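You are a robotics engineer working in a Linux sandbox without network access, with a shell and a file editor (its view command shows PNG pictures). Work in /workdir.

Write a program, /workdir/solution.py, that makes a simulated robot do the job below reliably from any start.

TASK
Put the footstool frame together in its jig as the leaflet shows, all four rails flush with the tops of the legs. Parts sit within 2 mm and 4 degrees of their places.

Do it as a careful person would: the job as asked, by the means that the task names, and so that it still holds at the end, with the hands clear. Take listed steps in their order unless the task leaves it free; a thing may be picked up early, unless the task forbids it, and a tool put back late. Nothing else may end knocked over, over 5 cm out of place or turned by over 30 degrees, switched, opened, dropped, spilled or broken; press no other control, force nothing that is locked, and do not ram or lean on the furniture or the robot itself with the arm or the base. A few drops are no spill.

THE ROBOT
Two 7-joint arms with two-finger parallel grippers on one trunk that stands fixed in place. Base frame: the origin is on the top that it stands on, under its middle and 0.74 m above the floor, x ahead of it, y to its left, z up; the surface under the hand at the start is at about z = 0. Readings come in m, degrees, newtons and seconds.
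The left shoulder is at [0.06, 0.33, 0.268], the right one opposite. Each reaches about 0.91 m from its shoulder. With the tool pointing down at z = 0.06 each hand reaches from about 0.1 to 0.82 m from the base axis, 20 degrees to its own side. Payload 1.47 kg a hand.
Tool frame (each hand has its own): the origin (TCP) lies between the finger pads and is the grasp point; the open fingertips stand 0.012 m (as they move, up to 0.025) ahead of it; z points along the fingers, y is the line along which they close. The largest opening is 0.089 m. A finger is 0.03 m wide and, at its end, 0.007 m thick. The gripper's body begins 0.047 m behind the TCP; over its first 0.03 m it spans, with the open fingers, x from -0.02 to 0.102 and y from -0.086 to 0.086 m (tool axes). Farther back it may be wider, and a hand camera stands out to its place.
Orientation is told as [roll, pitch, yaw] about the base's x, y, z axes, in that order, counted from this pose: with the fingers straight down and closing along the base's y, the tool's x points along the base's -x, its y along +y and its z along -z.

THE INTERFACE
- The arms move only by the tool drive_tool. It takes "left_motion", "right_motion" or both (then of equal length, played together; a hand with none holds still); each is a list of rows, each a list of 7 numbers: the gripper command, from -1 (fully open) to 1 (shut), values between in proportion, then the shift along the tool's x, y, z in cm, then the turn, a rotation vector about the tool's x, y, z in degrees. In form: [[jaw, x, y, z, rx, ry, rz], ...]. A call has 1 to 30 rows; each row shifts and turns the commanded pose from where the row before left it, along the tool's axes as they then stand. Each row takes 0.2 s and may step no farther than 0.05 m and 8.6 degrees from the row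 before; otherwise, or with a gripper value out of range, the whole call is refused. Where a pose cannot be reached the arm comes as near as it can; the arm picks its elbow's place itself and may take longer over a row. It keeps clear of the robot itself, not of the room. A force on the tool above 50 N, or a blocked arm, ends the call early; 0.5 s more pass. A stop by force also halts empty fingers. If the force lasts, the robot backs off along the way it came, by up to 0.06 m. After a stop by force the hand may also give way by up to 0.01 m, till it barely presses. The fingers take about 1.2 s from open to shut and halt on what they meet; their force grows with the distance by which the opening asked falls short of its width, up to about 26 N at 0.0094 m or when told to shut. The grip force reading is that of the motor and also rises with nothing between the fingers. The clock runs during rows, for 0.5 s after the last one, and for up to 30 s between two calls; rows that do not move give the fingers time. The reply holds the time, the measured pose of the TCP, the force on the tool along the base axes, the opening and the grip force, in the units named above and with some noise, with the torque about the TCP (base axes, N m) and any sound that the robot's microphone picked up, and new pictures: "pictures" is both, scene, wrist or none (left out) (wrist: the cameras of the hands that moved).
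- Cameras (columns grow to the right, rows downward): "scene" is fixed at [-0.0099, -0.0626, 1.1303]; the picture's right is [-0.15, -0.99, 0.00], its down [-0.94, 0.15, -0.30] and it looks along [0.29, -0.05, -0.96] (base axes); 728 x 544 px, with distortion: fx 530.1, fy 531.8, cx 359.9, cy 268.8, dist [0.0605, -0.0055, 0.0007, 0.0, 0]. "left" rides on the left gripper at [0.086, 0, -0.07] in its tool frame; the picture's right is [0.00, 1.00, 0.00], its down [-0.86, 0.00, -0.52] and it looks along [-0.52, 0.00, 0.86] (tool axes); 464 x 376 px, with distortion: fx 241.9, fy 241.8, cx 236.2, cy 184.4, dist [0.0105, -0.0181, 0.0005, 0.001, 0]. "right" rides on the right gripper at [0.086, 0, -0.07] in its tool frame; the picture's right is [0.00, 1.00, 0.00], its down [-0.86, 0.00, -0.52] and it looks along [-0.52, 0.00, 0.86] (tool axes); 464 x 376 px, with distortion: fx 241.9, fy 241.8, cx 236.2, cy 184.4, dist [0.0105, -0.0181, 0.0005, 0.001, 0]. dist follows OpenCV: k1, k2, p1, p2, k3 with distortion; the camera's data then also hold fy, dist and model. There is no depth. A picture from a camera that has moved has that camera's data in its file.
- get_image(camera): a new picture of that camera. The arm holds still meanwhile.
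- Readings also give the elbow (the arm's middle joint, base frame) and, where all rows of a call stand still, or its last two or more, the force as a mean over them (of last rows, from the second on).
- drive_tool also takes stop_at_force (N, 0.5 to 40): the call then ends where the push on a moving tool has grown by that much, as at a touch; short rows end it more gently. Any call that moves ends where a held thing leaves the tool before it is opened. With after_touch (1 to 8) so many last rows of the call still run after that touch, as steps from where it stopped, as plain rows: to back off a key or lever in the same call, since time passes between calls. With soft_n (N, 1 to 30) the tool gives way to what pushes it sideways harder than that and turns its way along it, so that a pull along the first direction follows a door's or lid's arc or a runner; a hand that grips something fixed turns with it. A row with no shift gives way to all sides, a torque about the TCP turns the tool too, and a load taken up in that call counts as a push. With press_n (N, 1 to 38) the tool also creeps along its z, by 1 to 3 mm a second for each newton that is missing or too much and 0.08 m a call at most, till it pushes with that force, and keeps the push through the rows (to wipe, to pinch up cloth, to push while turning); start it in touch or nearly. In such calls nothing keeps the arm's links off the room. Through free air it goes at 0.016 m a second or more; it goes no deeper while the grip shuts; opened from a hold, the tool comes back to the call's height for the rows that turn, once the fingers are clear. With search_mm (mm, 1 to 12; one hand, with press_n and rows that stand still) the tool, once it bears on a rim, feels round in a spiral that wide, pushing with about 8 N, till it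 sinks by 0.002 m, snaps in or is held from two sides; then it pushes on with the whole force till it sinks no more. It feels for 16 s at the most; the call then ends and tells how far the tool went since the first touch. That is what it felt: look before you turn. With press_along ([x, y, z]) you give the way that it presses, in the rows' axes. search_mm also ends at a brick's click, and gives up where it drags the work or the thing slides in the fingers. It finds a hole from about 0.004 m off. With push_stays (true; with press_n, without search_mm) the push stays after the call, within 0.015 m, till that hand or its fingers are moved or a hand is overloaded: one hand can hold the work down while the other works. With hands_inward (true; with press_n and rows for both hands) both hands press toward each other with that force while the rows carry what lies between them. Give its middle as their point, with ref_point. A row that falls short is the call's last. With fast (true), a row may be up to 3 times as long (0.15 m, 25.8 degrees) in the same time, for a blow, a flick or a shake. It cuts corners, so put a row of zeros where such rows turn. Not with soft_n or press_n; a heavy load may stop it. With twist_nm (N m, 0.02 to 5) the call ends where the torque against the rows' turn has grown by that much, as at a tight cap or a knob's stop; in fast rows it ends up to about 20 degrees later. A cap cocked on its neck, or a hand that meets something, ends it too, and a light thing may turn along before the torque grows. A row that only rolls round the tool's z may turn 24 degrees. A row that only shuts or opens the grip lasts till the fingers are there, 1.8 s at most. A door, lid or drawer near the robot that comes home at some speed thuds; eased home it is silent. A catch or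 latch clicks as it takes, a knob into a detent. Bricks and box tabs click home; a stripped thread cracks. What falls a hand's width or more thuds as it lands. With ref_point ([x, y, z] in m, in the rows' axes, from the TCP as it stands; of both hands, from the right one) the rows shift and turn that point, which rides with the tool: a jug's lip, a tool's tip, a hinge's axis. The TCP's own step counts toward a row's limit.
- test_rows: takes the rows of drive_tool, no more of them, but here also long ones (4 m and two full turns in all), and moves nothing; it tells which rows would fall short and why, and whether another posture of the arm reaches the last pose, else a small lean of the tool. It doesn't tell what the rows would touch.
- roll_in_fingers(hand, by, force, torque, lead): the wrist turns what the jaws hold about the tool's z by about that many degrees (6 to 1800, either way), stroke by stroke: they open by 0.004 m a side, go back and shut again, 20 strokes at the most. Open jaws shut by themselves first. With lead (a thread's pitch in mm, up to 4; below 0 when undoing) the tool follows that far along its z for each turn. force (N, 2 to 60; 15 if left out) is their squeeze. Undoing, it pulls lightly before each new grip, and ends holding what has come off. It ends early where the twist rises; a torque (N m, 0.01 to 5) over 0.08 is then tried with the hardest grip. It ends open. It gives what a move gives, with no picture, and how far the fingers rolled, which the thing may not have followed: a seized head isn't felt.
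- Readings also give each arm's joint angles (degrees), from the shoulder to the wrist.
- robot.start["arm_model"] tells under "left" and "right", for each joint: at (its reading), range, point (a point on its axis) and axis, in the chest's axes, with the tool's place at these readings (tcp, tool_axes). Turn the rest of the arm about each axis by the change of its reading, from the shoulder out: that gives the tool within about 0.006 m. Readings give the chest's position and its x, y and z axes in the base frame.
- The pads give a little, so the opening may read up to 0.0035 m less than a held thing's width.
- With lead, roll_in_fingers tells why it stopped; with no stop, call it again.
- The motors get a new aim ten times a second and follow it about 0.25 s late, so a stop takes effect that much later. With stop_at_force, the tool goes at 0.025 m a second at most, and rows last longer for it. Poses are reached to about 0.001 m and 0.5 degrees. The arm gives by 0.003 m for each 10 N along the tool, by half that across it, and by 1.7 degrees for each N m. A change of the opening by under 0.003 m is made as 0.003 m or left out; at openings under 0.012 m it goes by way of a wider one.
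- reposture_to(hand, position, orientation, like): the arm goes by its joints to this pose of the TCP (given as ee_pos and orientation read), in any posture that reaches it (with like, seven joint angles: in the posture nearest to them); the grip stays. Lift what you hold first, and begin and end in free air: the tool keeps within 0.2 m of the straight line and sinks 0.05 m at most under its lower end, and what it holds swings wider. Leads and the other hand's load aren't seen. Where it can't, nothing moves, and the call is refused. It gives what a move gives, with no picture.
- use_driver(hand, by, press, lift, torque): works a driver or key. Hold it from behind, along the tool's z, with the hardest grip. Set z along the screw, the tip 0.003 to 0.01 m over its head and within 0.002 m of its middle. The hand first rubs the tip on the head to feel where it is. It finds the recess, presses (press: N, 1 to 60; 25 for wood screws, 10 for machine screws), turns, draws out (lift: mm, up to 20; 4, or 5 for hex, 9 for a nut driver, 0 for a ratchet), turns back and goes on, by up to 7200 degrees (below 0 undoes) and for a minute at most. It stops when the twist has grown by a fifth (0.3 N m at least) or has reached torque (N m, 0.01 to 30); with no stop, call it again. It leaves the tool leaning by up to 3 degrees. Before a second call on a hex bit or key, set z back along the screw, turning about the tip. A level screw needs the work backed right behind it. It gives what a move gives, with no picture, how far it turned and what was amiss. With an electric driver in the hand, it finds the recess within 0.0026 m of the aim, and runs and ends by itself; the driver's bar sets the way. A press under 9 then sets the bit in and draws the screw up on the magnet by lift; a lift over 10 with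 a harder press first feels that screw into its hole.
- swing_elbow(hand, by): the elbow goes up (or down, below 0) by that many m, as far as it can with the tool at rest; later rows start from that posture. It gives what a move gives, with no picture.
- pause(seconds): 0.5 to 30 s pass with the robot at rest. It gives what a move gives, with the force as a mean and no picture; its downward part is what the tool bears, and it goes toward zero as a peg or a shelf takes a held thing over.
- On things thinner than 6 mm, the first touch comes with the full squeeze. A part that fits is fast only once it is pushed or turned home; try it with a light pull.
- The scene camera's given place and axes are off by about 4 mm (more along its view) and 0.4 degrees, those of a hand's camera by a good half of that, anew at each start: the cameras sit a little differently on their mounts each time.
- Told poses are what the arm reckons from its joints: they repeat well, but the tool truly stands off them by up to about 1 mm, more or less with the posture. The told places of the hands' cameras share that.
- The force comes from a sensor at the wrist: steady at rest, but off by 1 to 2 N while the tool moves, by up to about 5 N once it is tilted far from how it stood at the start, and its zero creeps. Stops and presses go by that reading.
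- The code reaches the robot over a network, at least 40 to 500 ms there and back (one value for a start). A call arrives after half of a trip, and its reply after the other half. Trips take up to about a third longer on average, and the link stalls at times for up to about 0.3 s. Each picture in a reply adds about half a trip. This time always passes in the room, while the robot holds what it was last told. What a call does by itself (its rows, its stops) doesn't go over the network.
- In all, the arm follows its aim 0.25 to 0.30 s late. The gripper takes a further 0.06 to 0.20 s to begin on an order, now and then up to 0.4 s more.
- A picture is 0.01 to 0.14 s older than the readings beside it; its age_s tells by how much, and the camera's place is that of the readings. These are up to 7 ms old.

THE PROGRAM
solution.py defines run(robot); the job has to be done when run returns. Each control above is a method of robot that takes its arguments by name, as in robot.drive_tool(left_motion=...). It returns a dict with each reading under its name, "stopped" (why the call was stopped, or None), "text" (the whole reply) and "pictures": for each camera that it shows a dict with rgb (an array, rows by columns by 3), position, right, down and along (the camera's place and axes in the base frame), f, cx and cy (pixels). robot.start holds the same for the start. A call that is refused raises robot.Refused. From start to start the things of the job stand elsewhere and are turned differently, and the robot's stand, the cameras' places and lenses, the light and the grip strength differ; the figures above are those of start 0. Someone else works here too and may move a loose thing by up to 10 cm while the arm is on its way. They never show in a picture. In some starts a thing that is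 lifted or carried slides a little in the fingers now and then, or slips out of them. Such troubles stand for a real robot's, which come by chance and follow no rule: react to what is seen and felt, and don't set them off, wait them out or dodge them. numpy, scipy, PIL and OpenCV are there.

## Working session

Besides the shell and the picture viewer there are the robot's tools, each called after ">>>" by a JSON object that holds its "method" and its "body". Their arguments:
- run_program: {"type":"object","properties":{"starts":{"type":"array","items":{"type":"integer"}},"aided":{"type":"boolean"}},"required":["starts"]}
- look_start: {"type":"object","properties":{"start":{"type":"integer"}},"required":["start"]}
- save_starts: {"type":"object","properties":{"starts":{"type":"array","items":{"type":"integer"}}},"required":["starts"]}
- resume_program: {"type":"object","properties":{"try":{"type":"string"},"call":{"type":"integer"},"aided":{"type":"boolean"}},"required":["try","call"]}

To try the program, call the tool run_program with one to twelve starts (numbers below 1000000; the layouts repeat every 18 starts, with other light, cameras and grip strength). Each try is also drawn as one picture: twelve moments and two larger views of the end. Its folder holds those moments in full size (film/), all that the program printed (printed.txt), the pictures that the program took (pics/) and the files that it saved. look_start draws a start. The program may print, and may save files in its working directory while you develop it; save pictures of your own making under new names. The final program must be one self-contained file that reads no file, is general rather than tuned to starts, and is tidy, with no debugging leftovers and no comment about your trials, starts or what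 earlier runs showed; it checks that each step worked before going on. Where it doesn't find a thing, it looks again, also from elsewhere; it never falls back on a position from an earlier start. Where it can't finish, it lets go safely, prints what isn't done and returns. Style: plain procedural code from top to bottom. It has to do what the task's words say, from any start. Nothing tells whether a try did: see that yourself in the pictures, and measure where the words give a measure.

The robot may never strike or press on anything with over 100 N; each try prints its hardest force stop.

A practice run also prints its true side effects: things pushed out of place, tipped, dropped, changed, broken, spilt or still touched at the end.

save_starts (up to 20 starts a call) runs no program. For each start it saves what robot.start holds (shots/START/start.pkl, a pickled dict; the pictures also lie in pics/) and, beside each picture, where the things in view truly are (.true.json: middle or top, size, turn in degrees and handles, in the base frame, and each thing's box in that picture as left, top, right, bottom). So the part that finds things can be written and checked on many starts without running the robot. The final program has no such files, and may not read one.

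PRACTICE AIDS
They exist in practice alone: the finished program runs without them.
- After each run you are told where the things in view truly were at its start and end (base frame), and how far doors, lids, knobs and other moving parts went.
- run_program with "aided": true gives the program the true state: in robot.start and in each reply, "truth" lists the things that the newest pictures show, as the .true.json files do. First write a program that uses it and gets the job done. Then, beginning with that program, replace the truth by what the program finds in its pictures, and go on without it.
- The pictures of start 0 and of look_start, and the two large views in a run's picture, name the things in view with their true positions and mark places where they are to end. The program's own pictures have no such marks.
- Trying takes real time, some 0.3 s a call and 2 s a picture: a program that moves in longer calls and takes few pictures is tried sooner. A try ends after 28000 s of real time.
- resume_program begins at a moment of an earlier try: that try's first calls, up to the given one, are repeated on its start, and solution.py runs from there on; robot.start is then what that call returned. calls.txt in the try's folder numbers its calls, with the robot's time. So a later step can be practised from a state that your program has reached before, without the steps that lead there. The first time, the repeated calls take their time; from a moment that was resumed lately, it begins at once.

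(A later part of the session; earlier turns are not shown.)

```bash
cd /workdir && cat src/3_vision.py
```

```text
# ---------------------------------------------------------------- pictures

MOUNT = shift(0.086, 0, -0.07) @ turn(Z, 90) @ turn(X, -31.14)
SHADE_AND_HUES = np.float32([[1 / 3, 1 / 3, 1 / 3], [2, -2, 0], [0, 1.3, -1.3]]).T


def make_view(job, hand, picture, opening):
    """A hand camera's picture with its pose and the pixels that the hand itself leaves free."""
    told = shift(*picture["position"])
    told[:3, :3] = Rotation.from_matrix(np.transpose([picture[key] for key in ("right", "down", "along")])).as_matrix()
    rgb = cv2.GaussianBlur(picture["rgb"].astype(np.float32), (0, 0), 0.6)
    tones = np.log(rgb + 10) @ SHADE_AND_HUES
    tones[..., 1:] = cv2.GaussianBlur(tones[..., 1:], (0, 0), 0.8)
    view = {"hand": hand, "lens": picture, "tool": told @ inv(MOUNT), "camera": told @ job["camera_error"][hand],
            "rgb": rgb, "tones": tones, "fingers": finger_boxes(opening), "free": np.zeros(rgb.shape[:2], np.uint8)}
    view["free"][4:-16, 4:-4] = 1
    for bounds in view["fingers"]:
        corners = project(view, moved(view["tool"], skin(bounds[None], 0.01) * [1.1, 1, 1.05]))
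        cv2.fillConvexPoly(view["free"], cv2.convexHull(corners.clip(-2000, 2000).astype(np.int32)), 0)
    field = edge_field(tones) * view["free"]
    view["edges"] = cv2.GaussianBlur(np.float32(np.dstack([field.real, field.imag])), (0, 0), 1.0)
    return view


def project(view, points):
    local = moved(inv(view["camera"]), points)
    depth = np.maximum(local[..., 2], 1e-3)
    x, y, lens = local[..., 0] / depth, local[..., 1] / depth, view["lens"]
    k1, k2, p1, p2 = lens["dist"][:4]
    square = np.minimum(x * x + y * y, 3)
    gain = 1 + k1 * square + k2 * square ** 2 + 2 * np.clip(p1 * y + p2 * x, -0.01, 0.01)
    return np.stack([lens["f"] * (x * gain + p2 * square) + lens["cx"],
                     lens["fy"] * (y * gain + p1 * square) + lens["cy"]], -1)


def sample(image, pixels, mode=cv2.INTER_LINEAR):
    return cv2.remap(image, pixels.clip(-9, 9999).astype(np.float32), None, mode)


def as_complex(vectors):
    return vectors[..., 0] + 1j * vectors[..., 1]


def edge_field(tones):
    """For each pixel the edge's normal as a squared complex number, about 1 long where the edge is clear."""
    gx, gy = (cv2.Sobel(tones, cv2.CV_32F, dx, 1 - dx, scale=1 / 8) for dx in (1, 0))
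    energy = (gx * gx + gy * gy).sum(2)
    return ((gx + 1j * gy) ** 2).sum(2) / (0.5 * energy + cv2.GaussianBlur(energy, (0, 0), 2) + 0.025 ** 2)


# ---------------------------------------------------------------- fitting edges

def in_sight(view, kind, pose):
    pixels = project(view, moved(pose, SHAPES[kind]["points"][::7]))
    return ((pixels > 0) & (pixels < view["free"].shape[::-1])).all(1).any()


def hidden(points, eye, pose, boxes, margin):
    """Which points a body hides from the eye."""
    local = moved(inv(pose), points)[:, None]
    rays = moved(inv(pose), eye[None]) - local + 1e-12
    a, b = (boxes[:, 0] - margin - local) / rays, (boxes[:, 1] + margin - local) / rays
    enter, leave = np.minimum(a, b).max(2), np.maximum(a, b).min(2)
    return ((enter < leave) & (leave > 0) & (enter < 1)).any(1)


def visible_edges(view, kind, pose, others):
    """Index, pixel and pixel step along the edge of each edge point in sight."""
    shape, eye = SHAPES[kind], view["camera"][:3, 3]
    points = moved(pose, shape["points"])
    pixels = project(view, points)
    index = np.nonzero(((pixels > 5) & (pixels < np.subtract(view["free"].shape[::-1], (6, 18)))).all(1))[0]
    bodies = [(pose, shape["boxes"], -5e-5), (view["tool"], view["fingers"], 0.0003)]
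    for body in bodies + [(at, SHAPES[other]["boxes"], 0.002) for other, at in others]:
        index = index[~hidden(points[index], eye, *body)]
    steps = project(view, points[index] + 0.005 * shape["tangents"][index] @ pose[:3, :3].T) - pixels[index]
    return index, as_complex(pixels[index]), as_complex(steps)


def clear_edges(view, kind, pose, others):
    """The edge points in sight that have no other edge close beside them, with their normals in the picture."""
    index, pixels, steps = visible_edges(view, kind, pose, others)
    along = steps / (np.abs(steps) + 1e-9)
    offsets = (pixels[None] - pixels[:, None]) / along[:, None]
    edge = SHAPES[kind]["edge"][index]
    crowded = ((np.abs(offsets.imag) < 2.2) & (np.abs(offsets.real) < 0.7 * np.abs(steps))
               & (np.abs((along[None] / along[:, None]).real) > 0.85) & (edge[None] != edge[:, None]))
    keep = ~crowded.any(1) & (np.abs(steps) > 0.7)
    if kind == "jig":
        keep &= SHAPES[kind]["points"][index, 2] > JIG_TOP - 1e-4
    return index[keep], pixels[keep], 1j * along[keep]


def find_edges(view, pixels, normals, reach):
    """Along each normal, the offset of the best edge nearby, its contrast, and which side is the brighter."""
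    offsets = np.arange(-reach - 1.5, reach + 1.6, 0.5)
    profile = 0
    for aside in (-0.8, 0, 0.8):
        spots = pixels[:, None] + normals[:, None] * (offsets + 1j * aside)
        profile = profile + sample(view["rgb"], np.dstack([spots.real, spots.imag]), cv2.INTER_CUBIC) / 3
    slope = profile[:, 2:] - profile[:, :-2]
    contrast = np.linalg.norm(slope @ (SHADE_AND_HUES * [1.7, 1.3, 1.3]), axis=2) / (profile.mean((1, 2))[:, None] + 25)
    before, here, after = contrast[:, :-2], contrast[:, 1:-1], contrast[:, 2:]
    peaks = np.where((here >= before) & (here > after), here, 0)
    best = np.arange(len(pixels)), (np.sqrt(peaks) * np.exp(-0.7 * (offsets[2:-2] / reach) ** 2)).argmax(1)
    fine = 0.25 * (before - after)[best] / np.minimum((before - 2 * here + after)[best], -1e-9)
    return offsets[2:-2][best[1]] + fine.clip(-0.5, 0.5), peaks[best], np.sign(slope[:, 1:-1].sum(2)[best])


def agreement(view, points, tangents):
    """How well the picture's edges run along the tangents at the points, from -1 to 1."""
    pixels = project(view, points)
    along = as_complex(project(view, points + 0.002 * tangents) - pixels) + 1e-9
    return -(as_complex(sample(view["edges"], pixels)) * (np.abs(along) / along) ** 2).real


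def match_scores(views, kind, poses, stride=2):
    """For each of a stack of poses near one another, how well the edges that face the cameras match the pictures."""
    if len(poses) > 150:
        return in_batches(lambda some: match_scores(views, kind, some, stride), poses, 150)
    points, tangents, outwards, edges = (SHAPES[kind][key][::stride] for key in ("points", "tangents", "outwards", "edge"))
    weights, scores = np.bincount(edges)[edges] ** -0.4, np.zeros(len(poses))
    for view in views:
        if in_sight(view, kind, poses[0]):
            facing = (outwards * (moved(inv(poses), view["camera"][None, :3, 3]) - points)).max(2) > 0
            scores += (facing * agreement(view, moved(poses, points), tangents @ np.swapaxes(poses[:, :3, :3], 1, 2))) @ weights
    return scores


def best_match(views, kind, poses):
    return poses[match_scores(views, kind, poses).argmax()]


def fit_edges(views, bodies, move, spreads, others=(), reaches=(3, 2, 1.5)):
    """Fit values, expected within their spreads of zero, so that the bodies, moved by move(view, values), lie on
    the pictures' edges. Returns the values, the share of edge points that found an edge, and how many are in sight.
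    One more value, fitted along, is how far blur pushes every edge toward its brighter side."""
    spreads = np.append(spreads, 0.2)
    scaled, share, count = np.zeros(len(spreads)), 0.0, 0
    nudges = np.vstack([np.zeros(len(spreads)), 1e-3 * np.eye(len(spreads))[:-1]])
    for reach in reaches:
        slopes, gaps, trusts, edges = [], [], [], []
        for view in views:
            if not any(in_sight(view, *body) for body in bodies):
                continue
            moves = np.array([move(view, values[:-1]) for values in (scaled + nudges) * spreads])
            for number, (kind, pose) in enumerate(bodies):
                rest = [(other, moves[0] @ at) for other, at in bodies if at is not pose]
                index, pixels, normals = clear_edges(view, kind, moves[0] @ pose, rest + list(others))
                if len(index) < 8:
                    continue
                offsets, contrast, brighter = find_edges(view, pixels, normals, reach)
                across = (as_complex(project(view, moved(moves @ pose, SHAPES[kind]["points"][index]))) / normals).real
                slopes.append(np.column_stack([(across[1:] - across[0]).T / 1e-3, brighter * spreads[-1]]))
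                gaps.append(offsets - brighter * spreads[-1] * scaled[-1])
                trusts.append(np.clip(contrast / 0.04 - 0.7, 0, 1))
                edges.append(SHAPES[kind]["edge"][index] + 100 * number)
        if not slopes:
            return np.zeros(len(spreads) - 1), 0.0, 0
        slopes, gaps, trusts, edges = map(np.concatenate, (slopes, gaps, trusts, edges))
        step = np.zeros(len(spreads))
        for width in reach * np.array([1, 0.7, 0.5, 0.35, 0.3, 0.3]):
            weights = trusts / (1 + ((gaps - slopes @ step) / width) ** 2) ** 2
            step = np.linalg.solve(slopes.T @ (slopes * weights[:, None]) + np.eye(len(step)),
                                   slopes.T @ (weights * gaps) - scaled)
        scaled += step
        share = np.average(trusts * (np.abs(gaps - slopes @ step) < 0.8), weights=np.bincount(edges)[edges] ** -0.4)
        count = len(gaps)
    return (scaled * spreads)[:-1], share, count


def evidence(view, kind, pose):
    """How much the edges in sight speak for a pose, a short edge counting nearly as much as a long one."""
    index = visible_edges(view, kind, pose, [])[0]
    if len(index) == 0:
        return 0.0
    points, tangents, edges = (SHAPES[kind][key][index] for key in ("points", "tangents", "edge"))
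    return (agreement(view, moved(pose, points[None]), tangents @ pose[:3, :3].T)[0] - 0.2) @ np.bincount(edges)[edges] ** -0.6


def foreign(view, kind, pose):
    """The share of the pixels within a part's outline that differ in hue from the rest."""
    covered = np.zeros_like(view["free"])
    for bounds in SHAPES[kind]["boxes"]:
        corners = project(view, moved(pose, skin(bounds[None], 1)))
        cv2.fillConvexPoly(covered, cv2.convexHull(corners.clip(-2000, 2000).astype(np.int32)), 1)
    hues = view["tones"][cv2.erode(covered * view["free"], np.ones((5, 5))) > 0][:, 1:]
    return np.clip(np.linalg.norm(hues - np.median(hues, axis=0), axis=1) / 0.1 - 1, 0, 1).mean() if len(hues) else 1.0


def about(frame, values):
    """A small move, told in a frame, as it acts in the base frame."""
    return frame @ twist(values) @ inv(frame)


def refine(views, kind, pose, spreads, others=(), reaches=(3, 2, 1.5), frame=None):
    """A pose fitted to the pictures, with its share and count of edge points. The spreads hold in the frame given,
    or else along the base's axes at the pose."""
    frame = shift(*pose[:3, 3]) if frame is None else frame
    values, share, count = fit_edges(views, [(kind, pose)], lambda _, change: about(frame, change), spreads, others, reaches)
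    return about(frame, values) @ pose, share, count


ON_TABLE = (0.005, 0.005, 0.0005, 0.05, 0.05, 4)


def best_shift(views, bodies, others, shifts):
    """The shift that best puts the bodies' edges in sight on those of the pictures; near edges count most."""
    scores = np.zeros(len(shifts))
    for view, (kind, pose) in itertools.product(views, bodies):
        index = clear_edges(view, kind, pose, [body for body in bodies if body[1] is not pose] + others)[0]
        if len(index):
            points, tangents, edges = (SHAPES[kind][key][index] for key in ("points", "tangents", "edge"))
            points = moved(pose, points)
            weights = np.bincount(edges)[edges] ** -0.4 / np.linalg.norm(points - view["camera"][:3, 3], axis=1)
            scores += agreement(view, points + shifts[:, None], tangents @ pose[:3, :3].T) @ weights
    return shift(*shifts[scores.argmax()])


def locate(job, view, but):
    """Correct a view's pose so that the jig and what sits in it, but for one part, appear where they are known to be."""
    fixed = [("jig", job["jig"])] + [(part["kind"], part["pose"]) for part in parts_in(job, "seated") if part is not but]
    others = [(part["kind"], part["pose"]) for part in parts_in(job, "loose") + [but]]
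    shifts = np.array(list(itertools.product(steps(0.003, 0.0005), steps(0.003, 0.0005), steps(0.001, 0.001))))
    rough = best_shift([view], fixed, others, shifts)
    values, share, count = fit_edges([view], fixed, lambda _, change: inv(about(view["tool"], change)) @ rough,
                                     (0.001, 0.001, 0.001, 0.15, 0.15, 0.15), others)
    note('locate', show(inv(view["tool"]) @ inv(rough) @ view["tool"] @ twist(values)), round(share, 2), count)  # dev
    if share > 0.45 and count > 40:
        correction = inv(rough) @ about(view["tool"], values)
        view["tool"], view["camera"] = correction @ view["tool"], correction @ view["camera"]
    return share > 0.45 and count > 40


def bodies_of(job, but):
    """Kind and pose of all known things that may hide the given one."""
    bodies = [(kind, job[kind]) for kind in ("jig", "leaflet") if job[kind] is not None and kind != but]
    return bodies + [(part["kind"], part["pose"]) for part in job["parts"] if part is not but and part["state"] != "lost"]


# ---------------------------------------------------------------- finding things on the table

CELL = 0.003


def level_map(views, height, area, channels=slice(3)):
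    """The edges of all views drawn onto a level plane, where only those at that height agree."""
    xs, ys = (np.arange(low, high, CELL) for low, high in area.T)
    grid = np.dstack(np.broadcast_arrays(xs[None], ys[:, None], height))
    total, weight = 0, 0.5
    for view in views:
        pixels = project(view, grid)
        free = cv2.erode(sample(view["free"], pixels, cv2.INTER_NEAREST), np.ones((3, 3)))
        trust = free * np.minimum(1, 0.5 / np.linalg.norm(grid - view["camera"][:3, 3], axis=2)) ** 3
        total = total + edge_field(sample(view["tones"], pixels)[..., channels]) * trust
        weight = weight + trust
    return (total / weight).astype(np.complex64)


def guesses(field, area, kind, rest, yaws, count, side=1):
    """The poses at which the outline of a shape's top (side 1) or bottom (side -1) best matches a level map."""
    shape = SHAPES[kind]
    points, tangents = moved(rest, shape["points"]), shape["tangents"] @ rest[:3, :3].T
    top = side * points[:, 2] > (side * points[:, 2]).max() - 1e-4
    weights = np.bincount(shape["edge"][top])[shape["edge"][top]] ** -0.4
    size = [fft.next_fast_len(length + 75) for length in field.shape]
    spectrum = fft.fft2(field, size)
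    best, best_yaw = np.zeros(field.shape, np.float32), np.zeros(field.shape)
    for yaw in yaws:
        spin = np.exp(1j * np.radians(yaw))
        cells = np.round(as_complex(points[top]) * spin / CELL)
        pattern = np.zeros(size, np.complex64)
        np.add.at(pattern, (cells.imag.astype(int), cells.real.astype(int)),
                  (1j * as_complex(tangents[top]) * spin) ** 2 * weights / weights.sum())
        score = fft.ifft2(spectrum * fft.fft2(pattern).conj()).real[:len(field), :field.shape[1]]
        best_yaw[score > best] = yaw
        best = np.maximum(best, score)
    rows, columns = np.nonzero((best == cv2.dilate(best, np.ones((7, 7)))) & (best > 0.1))
    order = np.argsort(-best[rows, columns])[:count]
    return [shift(*(area[0] + CELL * np.array([column, row]))) @ turn(Z, best_yaw[row, column]) @ rest
            for row, column in zip(rows[order], columns[order])]


def find_jig(job, views):
    """Find the jig, and with it how each camera sits on its mount."""
    def move(view, values):
        error = values[6:12] if view["hand"] == "left" else values[12:]
        return inv(about(view["camera"], error)) @ about(guess, values)

    spreads = ON_TABLE + (0.002, 0.002, 0.003, 0.2, 0.2, 0.25) * 2
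    for guess in guesses(level_map(views, JIG_TOP, TABLE), TABLE, "jig", np.eye(4), np.arange(-90, 90, 2.5), 3):
        values, share, count = fit_edges(views, [("jig", guess)], move, spreads, reaches=(4, 3, 2, 1.5))
        if share > 0.6 and count > 500:
            job["jig"] = guess @ twist(values)
            job["camera_error"] = {"left": twist(values[6:12]), "right": twist(values[12:])}
            for view in views:
                view["camera"] = view["camera"] @ job["camera_error"][view["hand"]]
            note('jig', show(job["jig"]), round(share, 2), *map(show, job["camera_error"].values()))  # dev
            return


def find_leaflet(views):
    """The leaflet's board, from its lower edge and then its two sloping sides."""
    field, rest = level_map(views, 0.005, TABLE, slice(1, 3)), shift(z=0.005) @ turn(Y, LEAFLET_LEAN)
    slides = np.array([shift(x, y) @ turn(Z, yaw) @ rest for y in steps(0.09, 0.004)
                       for x in steps(0.003, 0.003) for yaw in steps(0.7, 0.7)])
    fits = [refine(views, "leaflet", best_match(views, "leaflet", guess @ slides), ON_TABLE)
            for guess in guesses(field, TABLE, "leaflet", np.eye(4), np.arange(-40, 41, 1.5), 5, side=-1)]
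    pose, share, count = max(fits, key=lambda fit: fit[1] ** 2 * fit[2], default=(None, 0, 0))
    note('leaflet', show(pose), round(share, 2), count)  # dev
    return pose if share > 0.6 and count > 150 else None


BEHIND_LEAFLET = box((0, 0.2), (-0.2, 0.2), (-0.1, 0.3))[None]


def steps(limit, step):
    """Values from -limit to limit, the smallest first."""
    return sorted(np.arange(-round(limit / step), round(limit / step) + 1) * step, key=abs)


def unexplained(view, bodies):
    """The view without the edges of the known things."""
    known = np.zeros_like(view["free"])
    for kind, pose in bodies:
        if kind == "leaflet":
            corners = project(view, moved(pose, SHAPES[kind]["points"]))
            cv2.fillConvexPoly(known, cv2.convexHull(corners.clip(-2000, 2000).astype(np.int32)), 1)
        _, pixels, along = visible_edges(view, kind, pose, [body for body in bodies if body[1] is not pose])
        ends = np.stack([pixels - 0.6 * along, pixels + 0.6 * along], 1)
        cv2.polylines(known, np.dstack([ends.real, ends.imag]).round().astype(np.int32), False, 1)
    free = view["free"] * (1 - cv2.dilate(known, np.ones((5, 5))))
    return dict(view, free=free, edges=view["edges"] * free[..., None])


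def straight_edges(view):
    """The straight edges of a picture, each as the rays from the camera through its two ends."""
    found, lens = [np.array([[[0, 0], [99, 0]]], np.float32)], view["lens"]
    for tones, gain in zip(np.moveaxis(view["tones"], 2, 0), (90, 250, 250)):
        lines = cv2.createLineSegmentDetector().detect(np.uint8(np.clip(128 + gain * (tones - np.median(tones)), 0, 255)))[0]
        found += [] if lines is None else [lines.reshape(-1, 2, 2)]
    ends = np.concatenate(found)
    free = sample(view["free"], np.linspace(ends[:, 0], ends[:, 1], 9), cv2.INTER_NEAREST).mean(0)
    matrix = np.array([[lens["f"], 0, lens["cx"]], [0, lens["fy"], lens["cy"]], [0, 0, 1]])
    flat = cv2.undistortPoints(ends.reshape(-1, 1, 2), matrix, np.array(lens["dist"])).reshape(-1, 2, 2)
    rays = np.dstack([flat, np.ones((len(flat), 2))]) @ view["camera"][:3, :3].T
    return rays[(free > 0.5) & (np.linalg.norm(ends[:, 1] - ends[:, 0], axis=1) > 16)]


def crossed_edges(eyes, rays):
    """Ends of the lines over the table that a straight edge of one picture and one of another may both show."""
    planes = [np.cross(ends[:, 0], ends[:, 1]) for ends in rays]
    planes = [normals / np.linalg.norm(normals, axis=1, keepdims=True) for normals in planes]
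    hits = [eyes[a] + rays[a][:, None] * ((planes[b] @ (eyes[b] - eyes[a]))[:, None]
                                          / (np.einsum("iek,jk->ije", rays[a], planes[b]) + 1e-12))[..., None]
            for a, b in ((0, 1), (1, 0))]
    ends = np.concatenate([hits[0], np.swapaxes(hits[1], 0, 1)], 2)
    over_table = ((ends > [*TABLE[0], -0.005]) & (ends < [*TABLE[1], 0.26])).all((2, 3)) & (ends[..., 2].max(2) > 0.006)
    ends = ends[over_table & (np.abs(planes[0] @ planes[1].T) < 0.97)]
    order = np.einsum("nek,nk->ne", ends, ends[:, 1] - ends[:, 0]).argsort(1)
    ends = np.take_along_axis(ends, order[..., None], 1)[order[:, 0] // 2 != order[:, 1] // 2]
    shared, whole = (np.linalg.norm(ends[:, a] - ends[:, b], axis=1) for a, b in ((1, 2), (0, 3)))
    return ends[(shared > 0.03) & (shared > 0.4 * whole) & (whole > 0.06) & (whole < 0.3)][:, [0, 3]]


def lines_in_space(job, views, count):
    """Frames with x along the straight edges over the table on which the views agree best."""
    edges = [(view["camera"][:3, 3], straight_edges(view)) for view in views]
    ends = np.concatenate([crossed_edges(*zip(a, b)) for a, b in itertools.combinations(edges, 2)])
    ends = ends[np.abs(ends[..., 1] - job["jig"][1, 3] + 0.08).max(1) < 0.69]
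    for arm in job["arms"].values():
        ends = ends[np.linalg.norm(ends.mean(1)[:, :2] - arm["points"][0, :2], axis=1) > 0.08][:32000]
    if len(ends) == 0:
        return
    points, lengths = np.linspace(ends[:, 0], ends[:, 1], 10, axis=1), np.linalg.norm(ends[:, 1] - ends[:, 0], axis=1)
    along = (ends[:, 1] - ends[:, 0]) / lengths[:, None]
    seen = sum(agreement(view, points, along[:, None]).mean(1) for view in views)
    shown = sum(sample(view["free"], project(view, points), cv2.INTER_NEAREST).mean(1) for view in views)
    scores = seen / (shown + 3) * lengths ** 0.25
    for _ in range(count):
        best = scores.argmax()
        frame = shift(*ends[best].mean(0))
        frame[:3, :3] = Rotation.align_vectors(along[[best]], X[None])[0].as_matrix()
        local = moved(inv(frame), ends)
        scores[(np.linalg.norm(local[..., 1:], axis=2).max(1) < 0.009) & (np.abs(local[..., 0].mean(1)) < 0.1)] = -1
        yield frame


LENGTHWISE = {"leg": (turn(Y, 90), turn(Y, -90)), "long": (np.eye(4), turn(X, 180)), "short": (np.eye(4), turn(X, 180))}


def fits_in(kind, poses, bodies):
    """Which poses keep a part over the table and out of the known things."""
    cloud = moved(poses, skin(SHAPES[kind]["bounds"][None] + [[0.004], [-0.004]], 0.02))
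    free = cloud[..., 2].min(-1) > -0.001
    for other, at in bodies:
        boxes = BEHIND_LEAFLET if other == "leaflet" else SHAPES[other]["boxes"]
        free &= inside(boxes, moved(inv(at), cloud)).mean(-1) < 0.04
    return free


def parts_on_line(views, kinds, line, bodies):
    """The likely kinds and poses of a part that has one of its long edges on a line."""
    found = []
    for kind in kinds:
        lying = LENGTHWISE[kind]
        _, wide, high = size_along(kind, lying[0][:3, :3].T) / 2
        rolls = np.array([line @ turn(X, roll) @ shift(0, side * wide, high) for roll in range(0, 360, 10)
                          for side in ((1,) if kind == "leg" else (1, -1))])
        scores = np.max([match_scores(views, kind, rolls @ way, 5) for way in lying], axis=0)
        scores[moved(rolls @ lying[0], SHAPES[kind]["points"][::5])[..., 2].min(1) < -0.02] = -1
        poses = np.array([roll @ shift(slide) @ way for roll in rolls[np.argsort(-scores)[:2]] for way in lying
                          for slide in steps(0.075, 0.003)])
        scores = match_scores(views, kind, poses, 3) * fits_in(kind, poses, bodies)
        found.append((scores.max(), kind, poses[scores.argmax()]))
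    return [(kind, pose) for score, kind, pose in found if score > 0.55 * max(1, *(rival[0] for rival in found))]


def best_slide(views, kind, pose):
    """The pose slid along the part, and perhaps turned over, to where it matches best."""
    lying = LENGTHWISE[kind]
    return best_match(views, kind, np.array([pose @ inv(lying[0]) @ shift(slide) @ way
                                             for way in lying for slide in steps(0.021, 0.0015)]))


def settled(views, kind, pose, bodies):
    """A guess at a part's pose fitted to the views, and how well it then shows. If it shows about as well resting
    on the table, it is taken to do so."""
    pose, share, count = refine(views, kind, pose, (0.004, 0.004, 0.004, 4, 4, 4), bodies, (4, 3, 2))
    if share < 0.3:
        return 0.0, kind, pose
    pose, share, count = refine(views, kind, best_slide(views, kind, pose), (0.002, 0.002, 0.002, 2, 2, 2), bodies)
    level = squared(pose)
    level[2, 3] = size_along(kind, level[2, :3]) / 2
    if np.linalg.norm(moved(level - pose, SHAPES[kind]["points"]), axis=1).max() < 0.015:
        level = refine(views, kind, level, ON_TABLE, bodies, (5, 3, 2))[0]
        level, level_share, _ = refine(views, kind, level if kind == "leg" else best_slide(views, kind, level), ON_TABLE, bodies)
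        if level_share > share - 0.04:
            pose, share = level, level_share
    return share * count / (count + 40), kind, pose


def wood_of(views, pose):
    """Which rail's wood shows along a rail at this pose: against the table, oak is yellow and walnut red."""
    hues = []
    for view in views:
        pixels = project(view, moved(pose, np.linspace(-0.09 * X, 0.09 * X, 30)))[None]
        tones = sample(view["tones"], pixels)[sample(view["free"], pixels, cv2.INTER_NEAREST) > 0]
        hues += list((tones - np.median(view["tones"][::4, ::4][view["free"][::4, ::4] > 0], axis=0)) @ [0, -1, 1])
    return "long" if hues and np.median(hues) > -0.11 else "short"


def missing_kinds(job):
    return [kind for kind in COUNT if sum(part["kind"] == kind for part in job["parts"]) < COUNT[kind]]


def find_parts(job, views):
    """Add the missing parts to the job's, however they stand, lie or lean, the plainest first."""
    known = None
    while missing_kinds(job) and known != len(job["parts"]):
        known, bodies = len(job["parts"]), bodies_of(job, None)
        rest = [unexplained(view, bodies) for view in views]
        tries = [guess for line in lines_in_space(job, rest, 24) for guess in parts_on_line(rest, missing_kinds(job), line, bodies)]
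        if "leg" in missing_kinds(job):
            tops = level_map(rest, LEG_HEIGHT, TABLE)
            tries += [("leg", pose) for pose in guesses(tops, TABLE, "leg", shift(z=LEG_HEIGHT / 2), range(0, 90, 6), 8)]
        fits = [settled(views, kind, pose, bodies) for k, (kind, pose) in enumerate(tries)
                if not any(other == kind and close(at, pose, 0.004, 8) for other, at in tries[:k])]
        fits = sorted((fit for fit in fits if fit[1] in ("leg", wood_of(views, fit[2]))), key=lambda fit: -fit[0])
        for share, kind, pose in fits:
            if share > max(0.48, fits[0][0] - 0.15) and kind in missing_kinds(job) and fits_in(kind, pose, bodies_of(job, None)):
                job["parts"].append({"kind": kind, "pose": pose, "state": "loose"})
                note('found', kind, show(pose), round(share, 2))  # dev
```

```bash
cd /workdir && cat src/4_plan.py
```

```text
# ---------------------------------------------------------------- choosing moves

PARK = (-30, 0.27, 0.42)
SYMMETRY = {"leg": (0, 90, 180, 270), "long": (0, 180), "short": (0, 180)}
BACK_OFF = 0.075


def parts_in(job, state, kind=None):
    return [part for part in job["parts"] if part["state"] == state and kind in (None, part["kind"])]


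def kinds_before(kind):
    return list(COUNT)[:list(COUNT).index(kind)]


def seats(job, kind):
    """Where the parts of a kind belong."""
    across, along, level = NOTCH_AT["short"], NOTCH_AT["long"], FRAME_TOP - RAIL_HEIGHT / 2
    places = {"leg": [shift(x, y, FRAME_TOP - LEG_HEIGHT / 2) for x in (across, -across) for y in (-along, along)],
              "long": [shift(x, 0, level) @ turn(Z, 90) for x in (across, -across)],
              "short": [shift(0, y, level) for y in (-along, along)]}
    return [job["jig"] @ place for place in places[kind]]


def open_seats(job, kind):
    return [seat for seat in seats(job, kind)
            if all(apart(seat, part["pose"])[0] > 0.03 for part in parts_in(job, "seated", kind))]


def size_along(kind, directions):
    return np.diff(SHAPES[kind]["bounds"], axis=0)[0] @ np.abs(directions).round()


def outline(part):
    return moved(part["pose"], skin(SHAPES[part["kind"]]["boxes"], 0.006))


def on_jig(job, part):
    return (np.abs(moved(inv(job["jig"]), outline(part))[:, :2]) < SHAPES["jig"]["bounds"][1, :2] - 0.002).all(1).any()


def free_above(part, others):
    """Whether a part can rise from its pose, or come down to it, without meeting the other parts."""
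    cloud = outline(part)[None] + np.arange(0.004, 0.2, 0.007)[:, None, None] * Z
    return not any(inside(SHAPES[other["kind"]]["boxes"] + [[0.002], [-0.002]], moved(inv(other["pose"]), cloud)).any()
                   for other in others if other is not part and apart(other["pose"], part["pose"])[0] < 0.35)


def grasps(kind, pose, seating):
    """Ways to take a part from above: the tool's pose on it, and a cost. Those for seating are deep, nearly along
    the part's upright axis, and keep a rail's nearer end in the camera's sight."""
    found = []
    for (top, side), sign in itertools.product(itertools.permutations(range(3), 2), (1, -1)):
        up, closing, frame = sign * np.eye(3)[top], np.eye(3)[side], np.eye(4)
        frame[:3, :3] = np.column_stack([np.cross(closing, up), closing, up])
        length, width, tall = size_along(kind, frame[:3, :3])
        if width > 0.06 or pose[2, :3] @ up < 0.5 or seating and up[2] < 1:
            continue
        if tall > 0.1:
            offsets, depths = [0], [0.049]
        elif seating:
            offsets, depths = [0.04, 0.055] if kind == "long" else [0.028], [0.03]
        else:
            offsets, depths = np.linspace(-1, 1, 7) * (length / 2 - 0.02), [0.03, 0.0085][:1 + (tall > 0.02)]
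        fingers = finger_boxes(width)
        tips, body = skin(fingers[:1], 1), skin(np.vstack([PALM, fingers[[3, 7]]]), 0.01)
        for yaw, offset, depth, pitch in itertools.product((0, 180), offsets, depths, steps(15 if seating else 45, 15)):
            tool = frame @ turn(Z, yaw) @ shift(-offset, 0, tall / 2) @ turn(Y, pitch) @ DOWN
            reach = tall / 2 - (moved(inv(frame) @ tool, tips)[:, 2]).min()
            tool = shift(*up * (reach - min(depth, tall - 0.003))) @ tool
            if (pose @ tool)[2, 2] < -0.4 and distance_to_box(moved(tool, body), SHAPES[kind]["bounds"]).min() > 0.004:
                found.append((tool, abs(pitch) / 15 + 20 * abs(offset) + 3 * (depth < 0.01)))
    return found


def gripped_width(kind, grasp):
    return size_along(kind, grasp[:3, 1])


def effort(job, hand, tools, opening, skip=(), lift=0.15):
    """For each tool pose, how hard it is to come in, work there and lift away; infinite where it can't be done."""
    tools, points = np.array(tools).reshape(-1, 4, 4), hand_points(opening)
    if len(tools) > 300:
        return in_batches(lambda some: effort(job, hand, some, opening, skip, lift), tools, 300)
    cost, backed = np.zeros(len(tools)), tools @ shift(z=-BACK_OFF)
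    for poses in (tools, tools @ shift(z=-0.03), backed, raised(tools, lift / 3), raised(tools, lift), raised(backed, lift / 2)):
        left = np.nonzero(np.isfinite(cost))[0]
        if len(left):
            joints, reached = postures(job["arms"][hand], poses[left])
            room = room_for_points(job, hand, poses[left], points, skip)
            arm_room = room_for_arm(job, hand, joints, points)
            spare = np.degrees(np.abs(joints[..., None] - job["arms"][hand]["limits"]).min(2))
            spare = np.minimum(spare[:, :6].min(1), 170 - np.degrees(np.abs(joints[:, 6])))
            here = (0.012 / np.maximum(room, 1e-4) + 0.01 / np.maximum(arm_room, 1e-4) + 20 / (np.abs(spare) + 3)
                    + np.degrees(np.abs(joints[:, 6])) / 200 + np.linalg.norm(poses[left, :3, 3] - job["arms"][hand]["points"][0], axis=1) * 3)
            cost[left] = np.maximum(cost[left], np.where(reached & (room > 0.002) & (arm_room > 0.004) & (spare > 0.5), here, np.inf))
    return cost


def with_hands_parked(job):
    return dict(job, reading={**job["reading"], **job["parked"]})


def ways_to_take(job, part, seating):
    """The ways in which either hand can take a part, each with the opening to come down with, the easiest first.
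    Ways near one that has failed count as harder, and one that has failed twice is given up."""
    found, ways = {}, grasps(part["kind"], part["pose"], seating)
    widths = np.array([gripped_width(part["kind"], grasp) for grasp, _ in ways])
    for hand, width, (spare, extra) in itertools.product(HANDS, set(widths), ((0.02, 0.0), (0.011, 0.5), (0.006, 1.5))):
        index = np.nonzero(widths == width)[0]
        tools = [part["pose"] @ ways[k][0] for k in index]
        for k, tool, cost in zip(index, tools, effort(job, hand, tools, width + spare, [part])):
            failures = sum(close(tool, other, 0.008, 6) for other in job["failed"][hand])
            cost += extra + ways[k][1] + 4 * sum(apart(tool, other)[0] < 0.03 for other in job["failed"][hand])
            if failures < 2 and cost < found.get((hand, k), {"cost": np.inf})["cost"]:
                found[hand, k] = {"cost": cost, "hand": hand, "part": part, "grasp": ways[k][0], "opening": width + spare}
    return sorted(found.values(), key=lambda move: move["cost"])


def in_the_way(job, part):
    """Whether a part lies on the jig, or so near it that the frame would hem it in."""
    gap = distance_to_box(moved(inv(job["jig"]), outline(part) * [1, 1, 0]), SHAPES["jig"]["bounds"]).min()
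    frame = [{"kind": kind, "pose": seat, "state": "seated"} for kind in COUNT for seat in seats(job, kind)]
    return on_jig(job, part) or gap < 0.08 and not ways_to_take(dict(job, parts=frame), part, part["pose"][2, 2] > 0.99)


def best_seat(job, hand, part, grasp):
    """The open seat, turned as suits the hand best with this grasp, and its cost. Far seats are filled first."""
    kind, others = part["kind"], [other for other in parts_in(job, "loose") if other is not part]
    places = [seat @ turn(Z, yaw) for seat in open_seats(job, kind) for yaw in SYMMETRY[kind]]
    costs = effort(job, hand, [place @ grasp for place in places], gripped_width(kind, grasp) + 0.015, [part], lift=0.08)
    for k, place in enumerate(places):
        costs[k] -= 6 * min((apart(place, other["pose"])[0] for other in others if other["kind"] == kind), default=0)
        if not free_above({"kind": kind, "pose": place}, [other for other in others if on_jig(job, other)]):
            costs[k] = np.inf
    return places[costs.argmin()], costs.min()


def seating_moves(job, part):
    """Ways to take a loose part and seat it directly."""
    moves = []
    for move in ways_to_take(job, part, seating=True):
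        if sum(other["hand"] == move["hand"] for other in moves) < 2:
            move["cost"] += best_seat(job, move["hand"], part, move["grasp"])[1] + 6 * apart(part["pose"], job["jig"])[0]
            moves += [move] if np.isfinite(move["cost"]) else []
    return moves


def spots_for(job, hand, part, grasp, rest):
    """Free spots of the table on which a hand can put a part down, turned as told, with this grasp; the easiest first."""
    kind = part["kind"]
    if (rest @ grasp)[2, 2] > -0.3:
        return
    spots = np.array([shift(x, job["jig"][1, 3] + y, size_along(kind, rest[2, :3]) / 2) @ turn(Z, yaw) @ rest
                      for yaw in range(0, 360, 45) for x in np.arange(0.13, 0.54, 0.05) for y in steps(0.55, 0.05)])
    cloud = moved(spots, skin(SHAPES[kind]["bounds"][None], 0.03))
    room = np.min([distance_to_box(moved(inv(pose), cloud), bounds).min(1) for pose, bounds in obstacles(job, [part])], axis=0)
    on_table = (np.abs(cloud[..., :2] - [0.335, job["jig"][1, 3]]) < [0.285, 0.57]).all((1, 2))
    costs = np.where((room > 0.035) & on_table, 0.1 / np.maximum(room, 0.01) + 4 * np.linalg.norm(spots[:, :2, 3] - part["pose"][:2, 3], axis=1), np.inf)
    best = np.argsort(costs)[:min(250, np.isfinite(costs).sum())]
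    costs = costs[best] + effort(job, hand, spots[best] @ grasp, gripped_width(kind, grasp) + 0.02, [part])
    for spot in spots[best][np.argsort(costs)[:min(25, np.isfinite(costs).sum())]]:
        if not in_the_way(job, dict(part, pose=spot)):
            yield spot


def standing_moves(job, part):
    """Ways to take a loose part by any grasp and stand it where it can be taken for seating."""
    for move in [move for move in ways_to_take(job, part, seating=False) if move["grasp"][2, 2] < -0.3][:10]:
        for spot in itertools.islice(spots_for(job, move["hand"], part, move["grasp"], np.eye(4)), 10):
            there = dict(part, pose=spot, state="loose")
            if ways_to_take(dict(job, parts=[there if one is part else one for one in job["parts"]]), there, seating=True):
                yield dict(move, spot=spot)
                break


def any_spots(job, hand, part, grasp):
    """Free spots for a part: upright if the grasp allows, else on a side."""
    sides = [turn(X, 90), turn(X, -90)] + ([turn(Y, 90), turn(Y, -90)] if part["kind"] == "leg" else [turn(X, 180)])
    for rest in [np.eye(4)] + sorted(sides, key=lambda side: (side @ grasp)[2, 2]):
        yield from itertools.islice(spots_for(job, hand, part, grasp, rest), 4)


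def clearing_moves(job, part):
    """Ways to move a part to a free spot."""
    for move in ways_to_take(job, part, seating=False)[:6]:
        for spot in itertools.islice(any_spots(job, move["hand"], part, move["grasp"]), 1):
            yield dict(move, spot=spot)


def with_hand_at(job, hand, joints, opening):
    return dict(job, reading={**job["reading"], hand + "_joint angles": np.degrees(joints), hand + "_gripper_width": opening})


def best_meeting(job, giver, part, grasp):
    """A pose in the air, low over free table if may be, at which the other hand can take a part over with a grasp
    for seating, and that grasp."""
    taker, kind, width = other_hand(giver), part["kind"], gripped_width(part["kind"], grasp)
    seconds = [second for second, _ in grasps(kind, np.eye(4), seating=True) if abs(second[2, 2]) > 0.99
               and np.linalg.norm((second - grasp)[:3, 3]) > 0.06 and best_seat(job, taker, part, second)[1] < np.inf]
    turns = [turn(Z, yaw) @ turn(Y, tilt) @ turn(X, roll) @ turn(Y, 90 * (kind == "leg")) for yaw in range(0, 360, 30)
             for tilt in ((-45, -90) if kind == "leg" else (0,)) for roll in range(0, 360, 90 if kind == "leg" else 15)]
    leans = np.array([max((pose @ grasp)[2, 2], -pose[2, 2]) for pose in turns])
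    poses = np.array([shift(x, y, z) @ pose for pose, lean in zip(turns, leans) if lean < leans.min() + 0.15
                      for x in (0.28, 0.4) for y in steps(0.42, 0.07) for z in (0.09, 0.15, 0.24, 0.34)])
    room = room_for_points(job, giver, poses, skin(SHAPES[kind]["bounds"][None], 0.03), [part])
    over_jig = distance_to_box(moved(inv(job["jig"]), poses[:, :3, 3] * [1, 1, 0]), SHAPES["jig"]["bounds"]) < 0.1
    way = np.linalg.norm(poses[:, :2, 3] - part["pose"][:2, 3], axis=1)
    costs = np.where(room > 0.03, 15 * poses[:, 2, 3] + 5 * over_jig + 12 * way, np.inf)
    costs[room > 0.03] += effort(job, giver, poses[room > 0.03] @ grasp, width + 0.03, [part], lift=0.0)
    best = np.argsort(costs)[:min(500, np.isfinite(costs).sum())]
    options = [(cost, pose, second) for second in seconds for pose, cost in zip(
        poses[best], costs[best] + effort(job, taker, poses[best] @ second, gripped_width(kind, second) + 0.03, [part], lift=0.0))]
    for cost, pose, second in sorted(options, key=lambda option: option[0])[:30]:
        there = with_hand_at(job, giver, postures(job["arms"][giver], [pose @ grasp])[0][0], width + 0.02)
        if np.isfinite(cost + effort(there, taker, [pose @ second], gripped_width(kind, second) + 0.025, [part], lift=0.0)[0]):
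            return pose, second
    return None


def passing_moves(job, part):
    """Ways to take a loose part and turn it upright by passing it to the other hand."""
    moves = [move for move in ways_to_take(job, part, seating=False) if np.linalg.norm(move["grasp"][:3, 3]) > 0.04]
    for move in moves[:8]:
        meeting = best_meeting(job, move["hand"], part, move["grasp"])
        if meeting is not None:
            yield dict(move, meeting=meeting)


def room_making_moves(job, parts):
    """Ways to take away a neighbour of these parts, loose ones and the nearest first."""
    gaps = [(min(distance_to_box(moved(inv(other["pose"]), outline(part)), SHAPES[other["kind"]]["bounds"]).min()
                 for part in parts) + 0.03 * (other["state"] == "seated"), other)
            for other in job["parts"] if parts and not any(other is part for part in parts)]
    for gap, other in sorted(gaps, key=lambda entry: entry[0]):
        if gap < 0.09 and free_above(other, job["parts"]):
            yield from clearing_moves(job, other)


def possible_moves(job, kind):
    """Moves toward seating one more part of a kind, parts that lie in the frame's way going first: directly, else by
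    way of a better place or grasp, else by first taking away a neighbour."""
    job = with_hands_parked(job)
    strays = [part for part in parts_in(job, "loose") if in_the_way(job, part)]
    for wanted in (strays, parts_in(job, "loose", kind)):
        free = [part for part in wanted if free_above(part, job["parts"])]
        due = [part for part in free if part["kind"] == kind]
        yield from sorted((move for part in due for move in seating_moves(job, part)), key=lambda move: move["cost"])
        for moves, parts in ((standing_moves, free), (passing_moves, due), (clearing_moves, free)):
            for part in parts:
                yield from moves(job, part)
        yield from room_making_moves(job, [part for part in wanted if wanted is not strays or not ways_to_take(job, part, False)])
```

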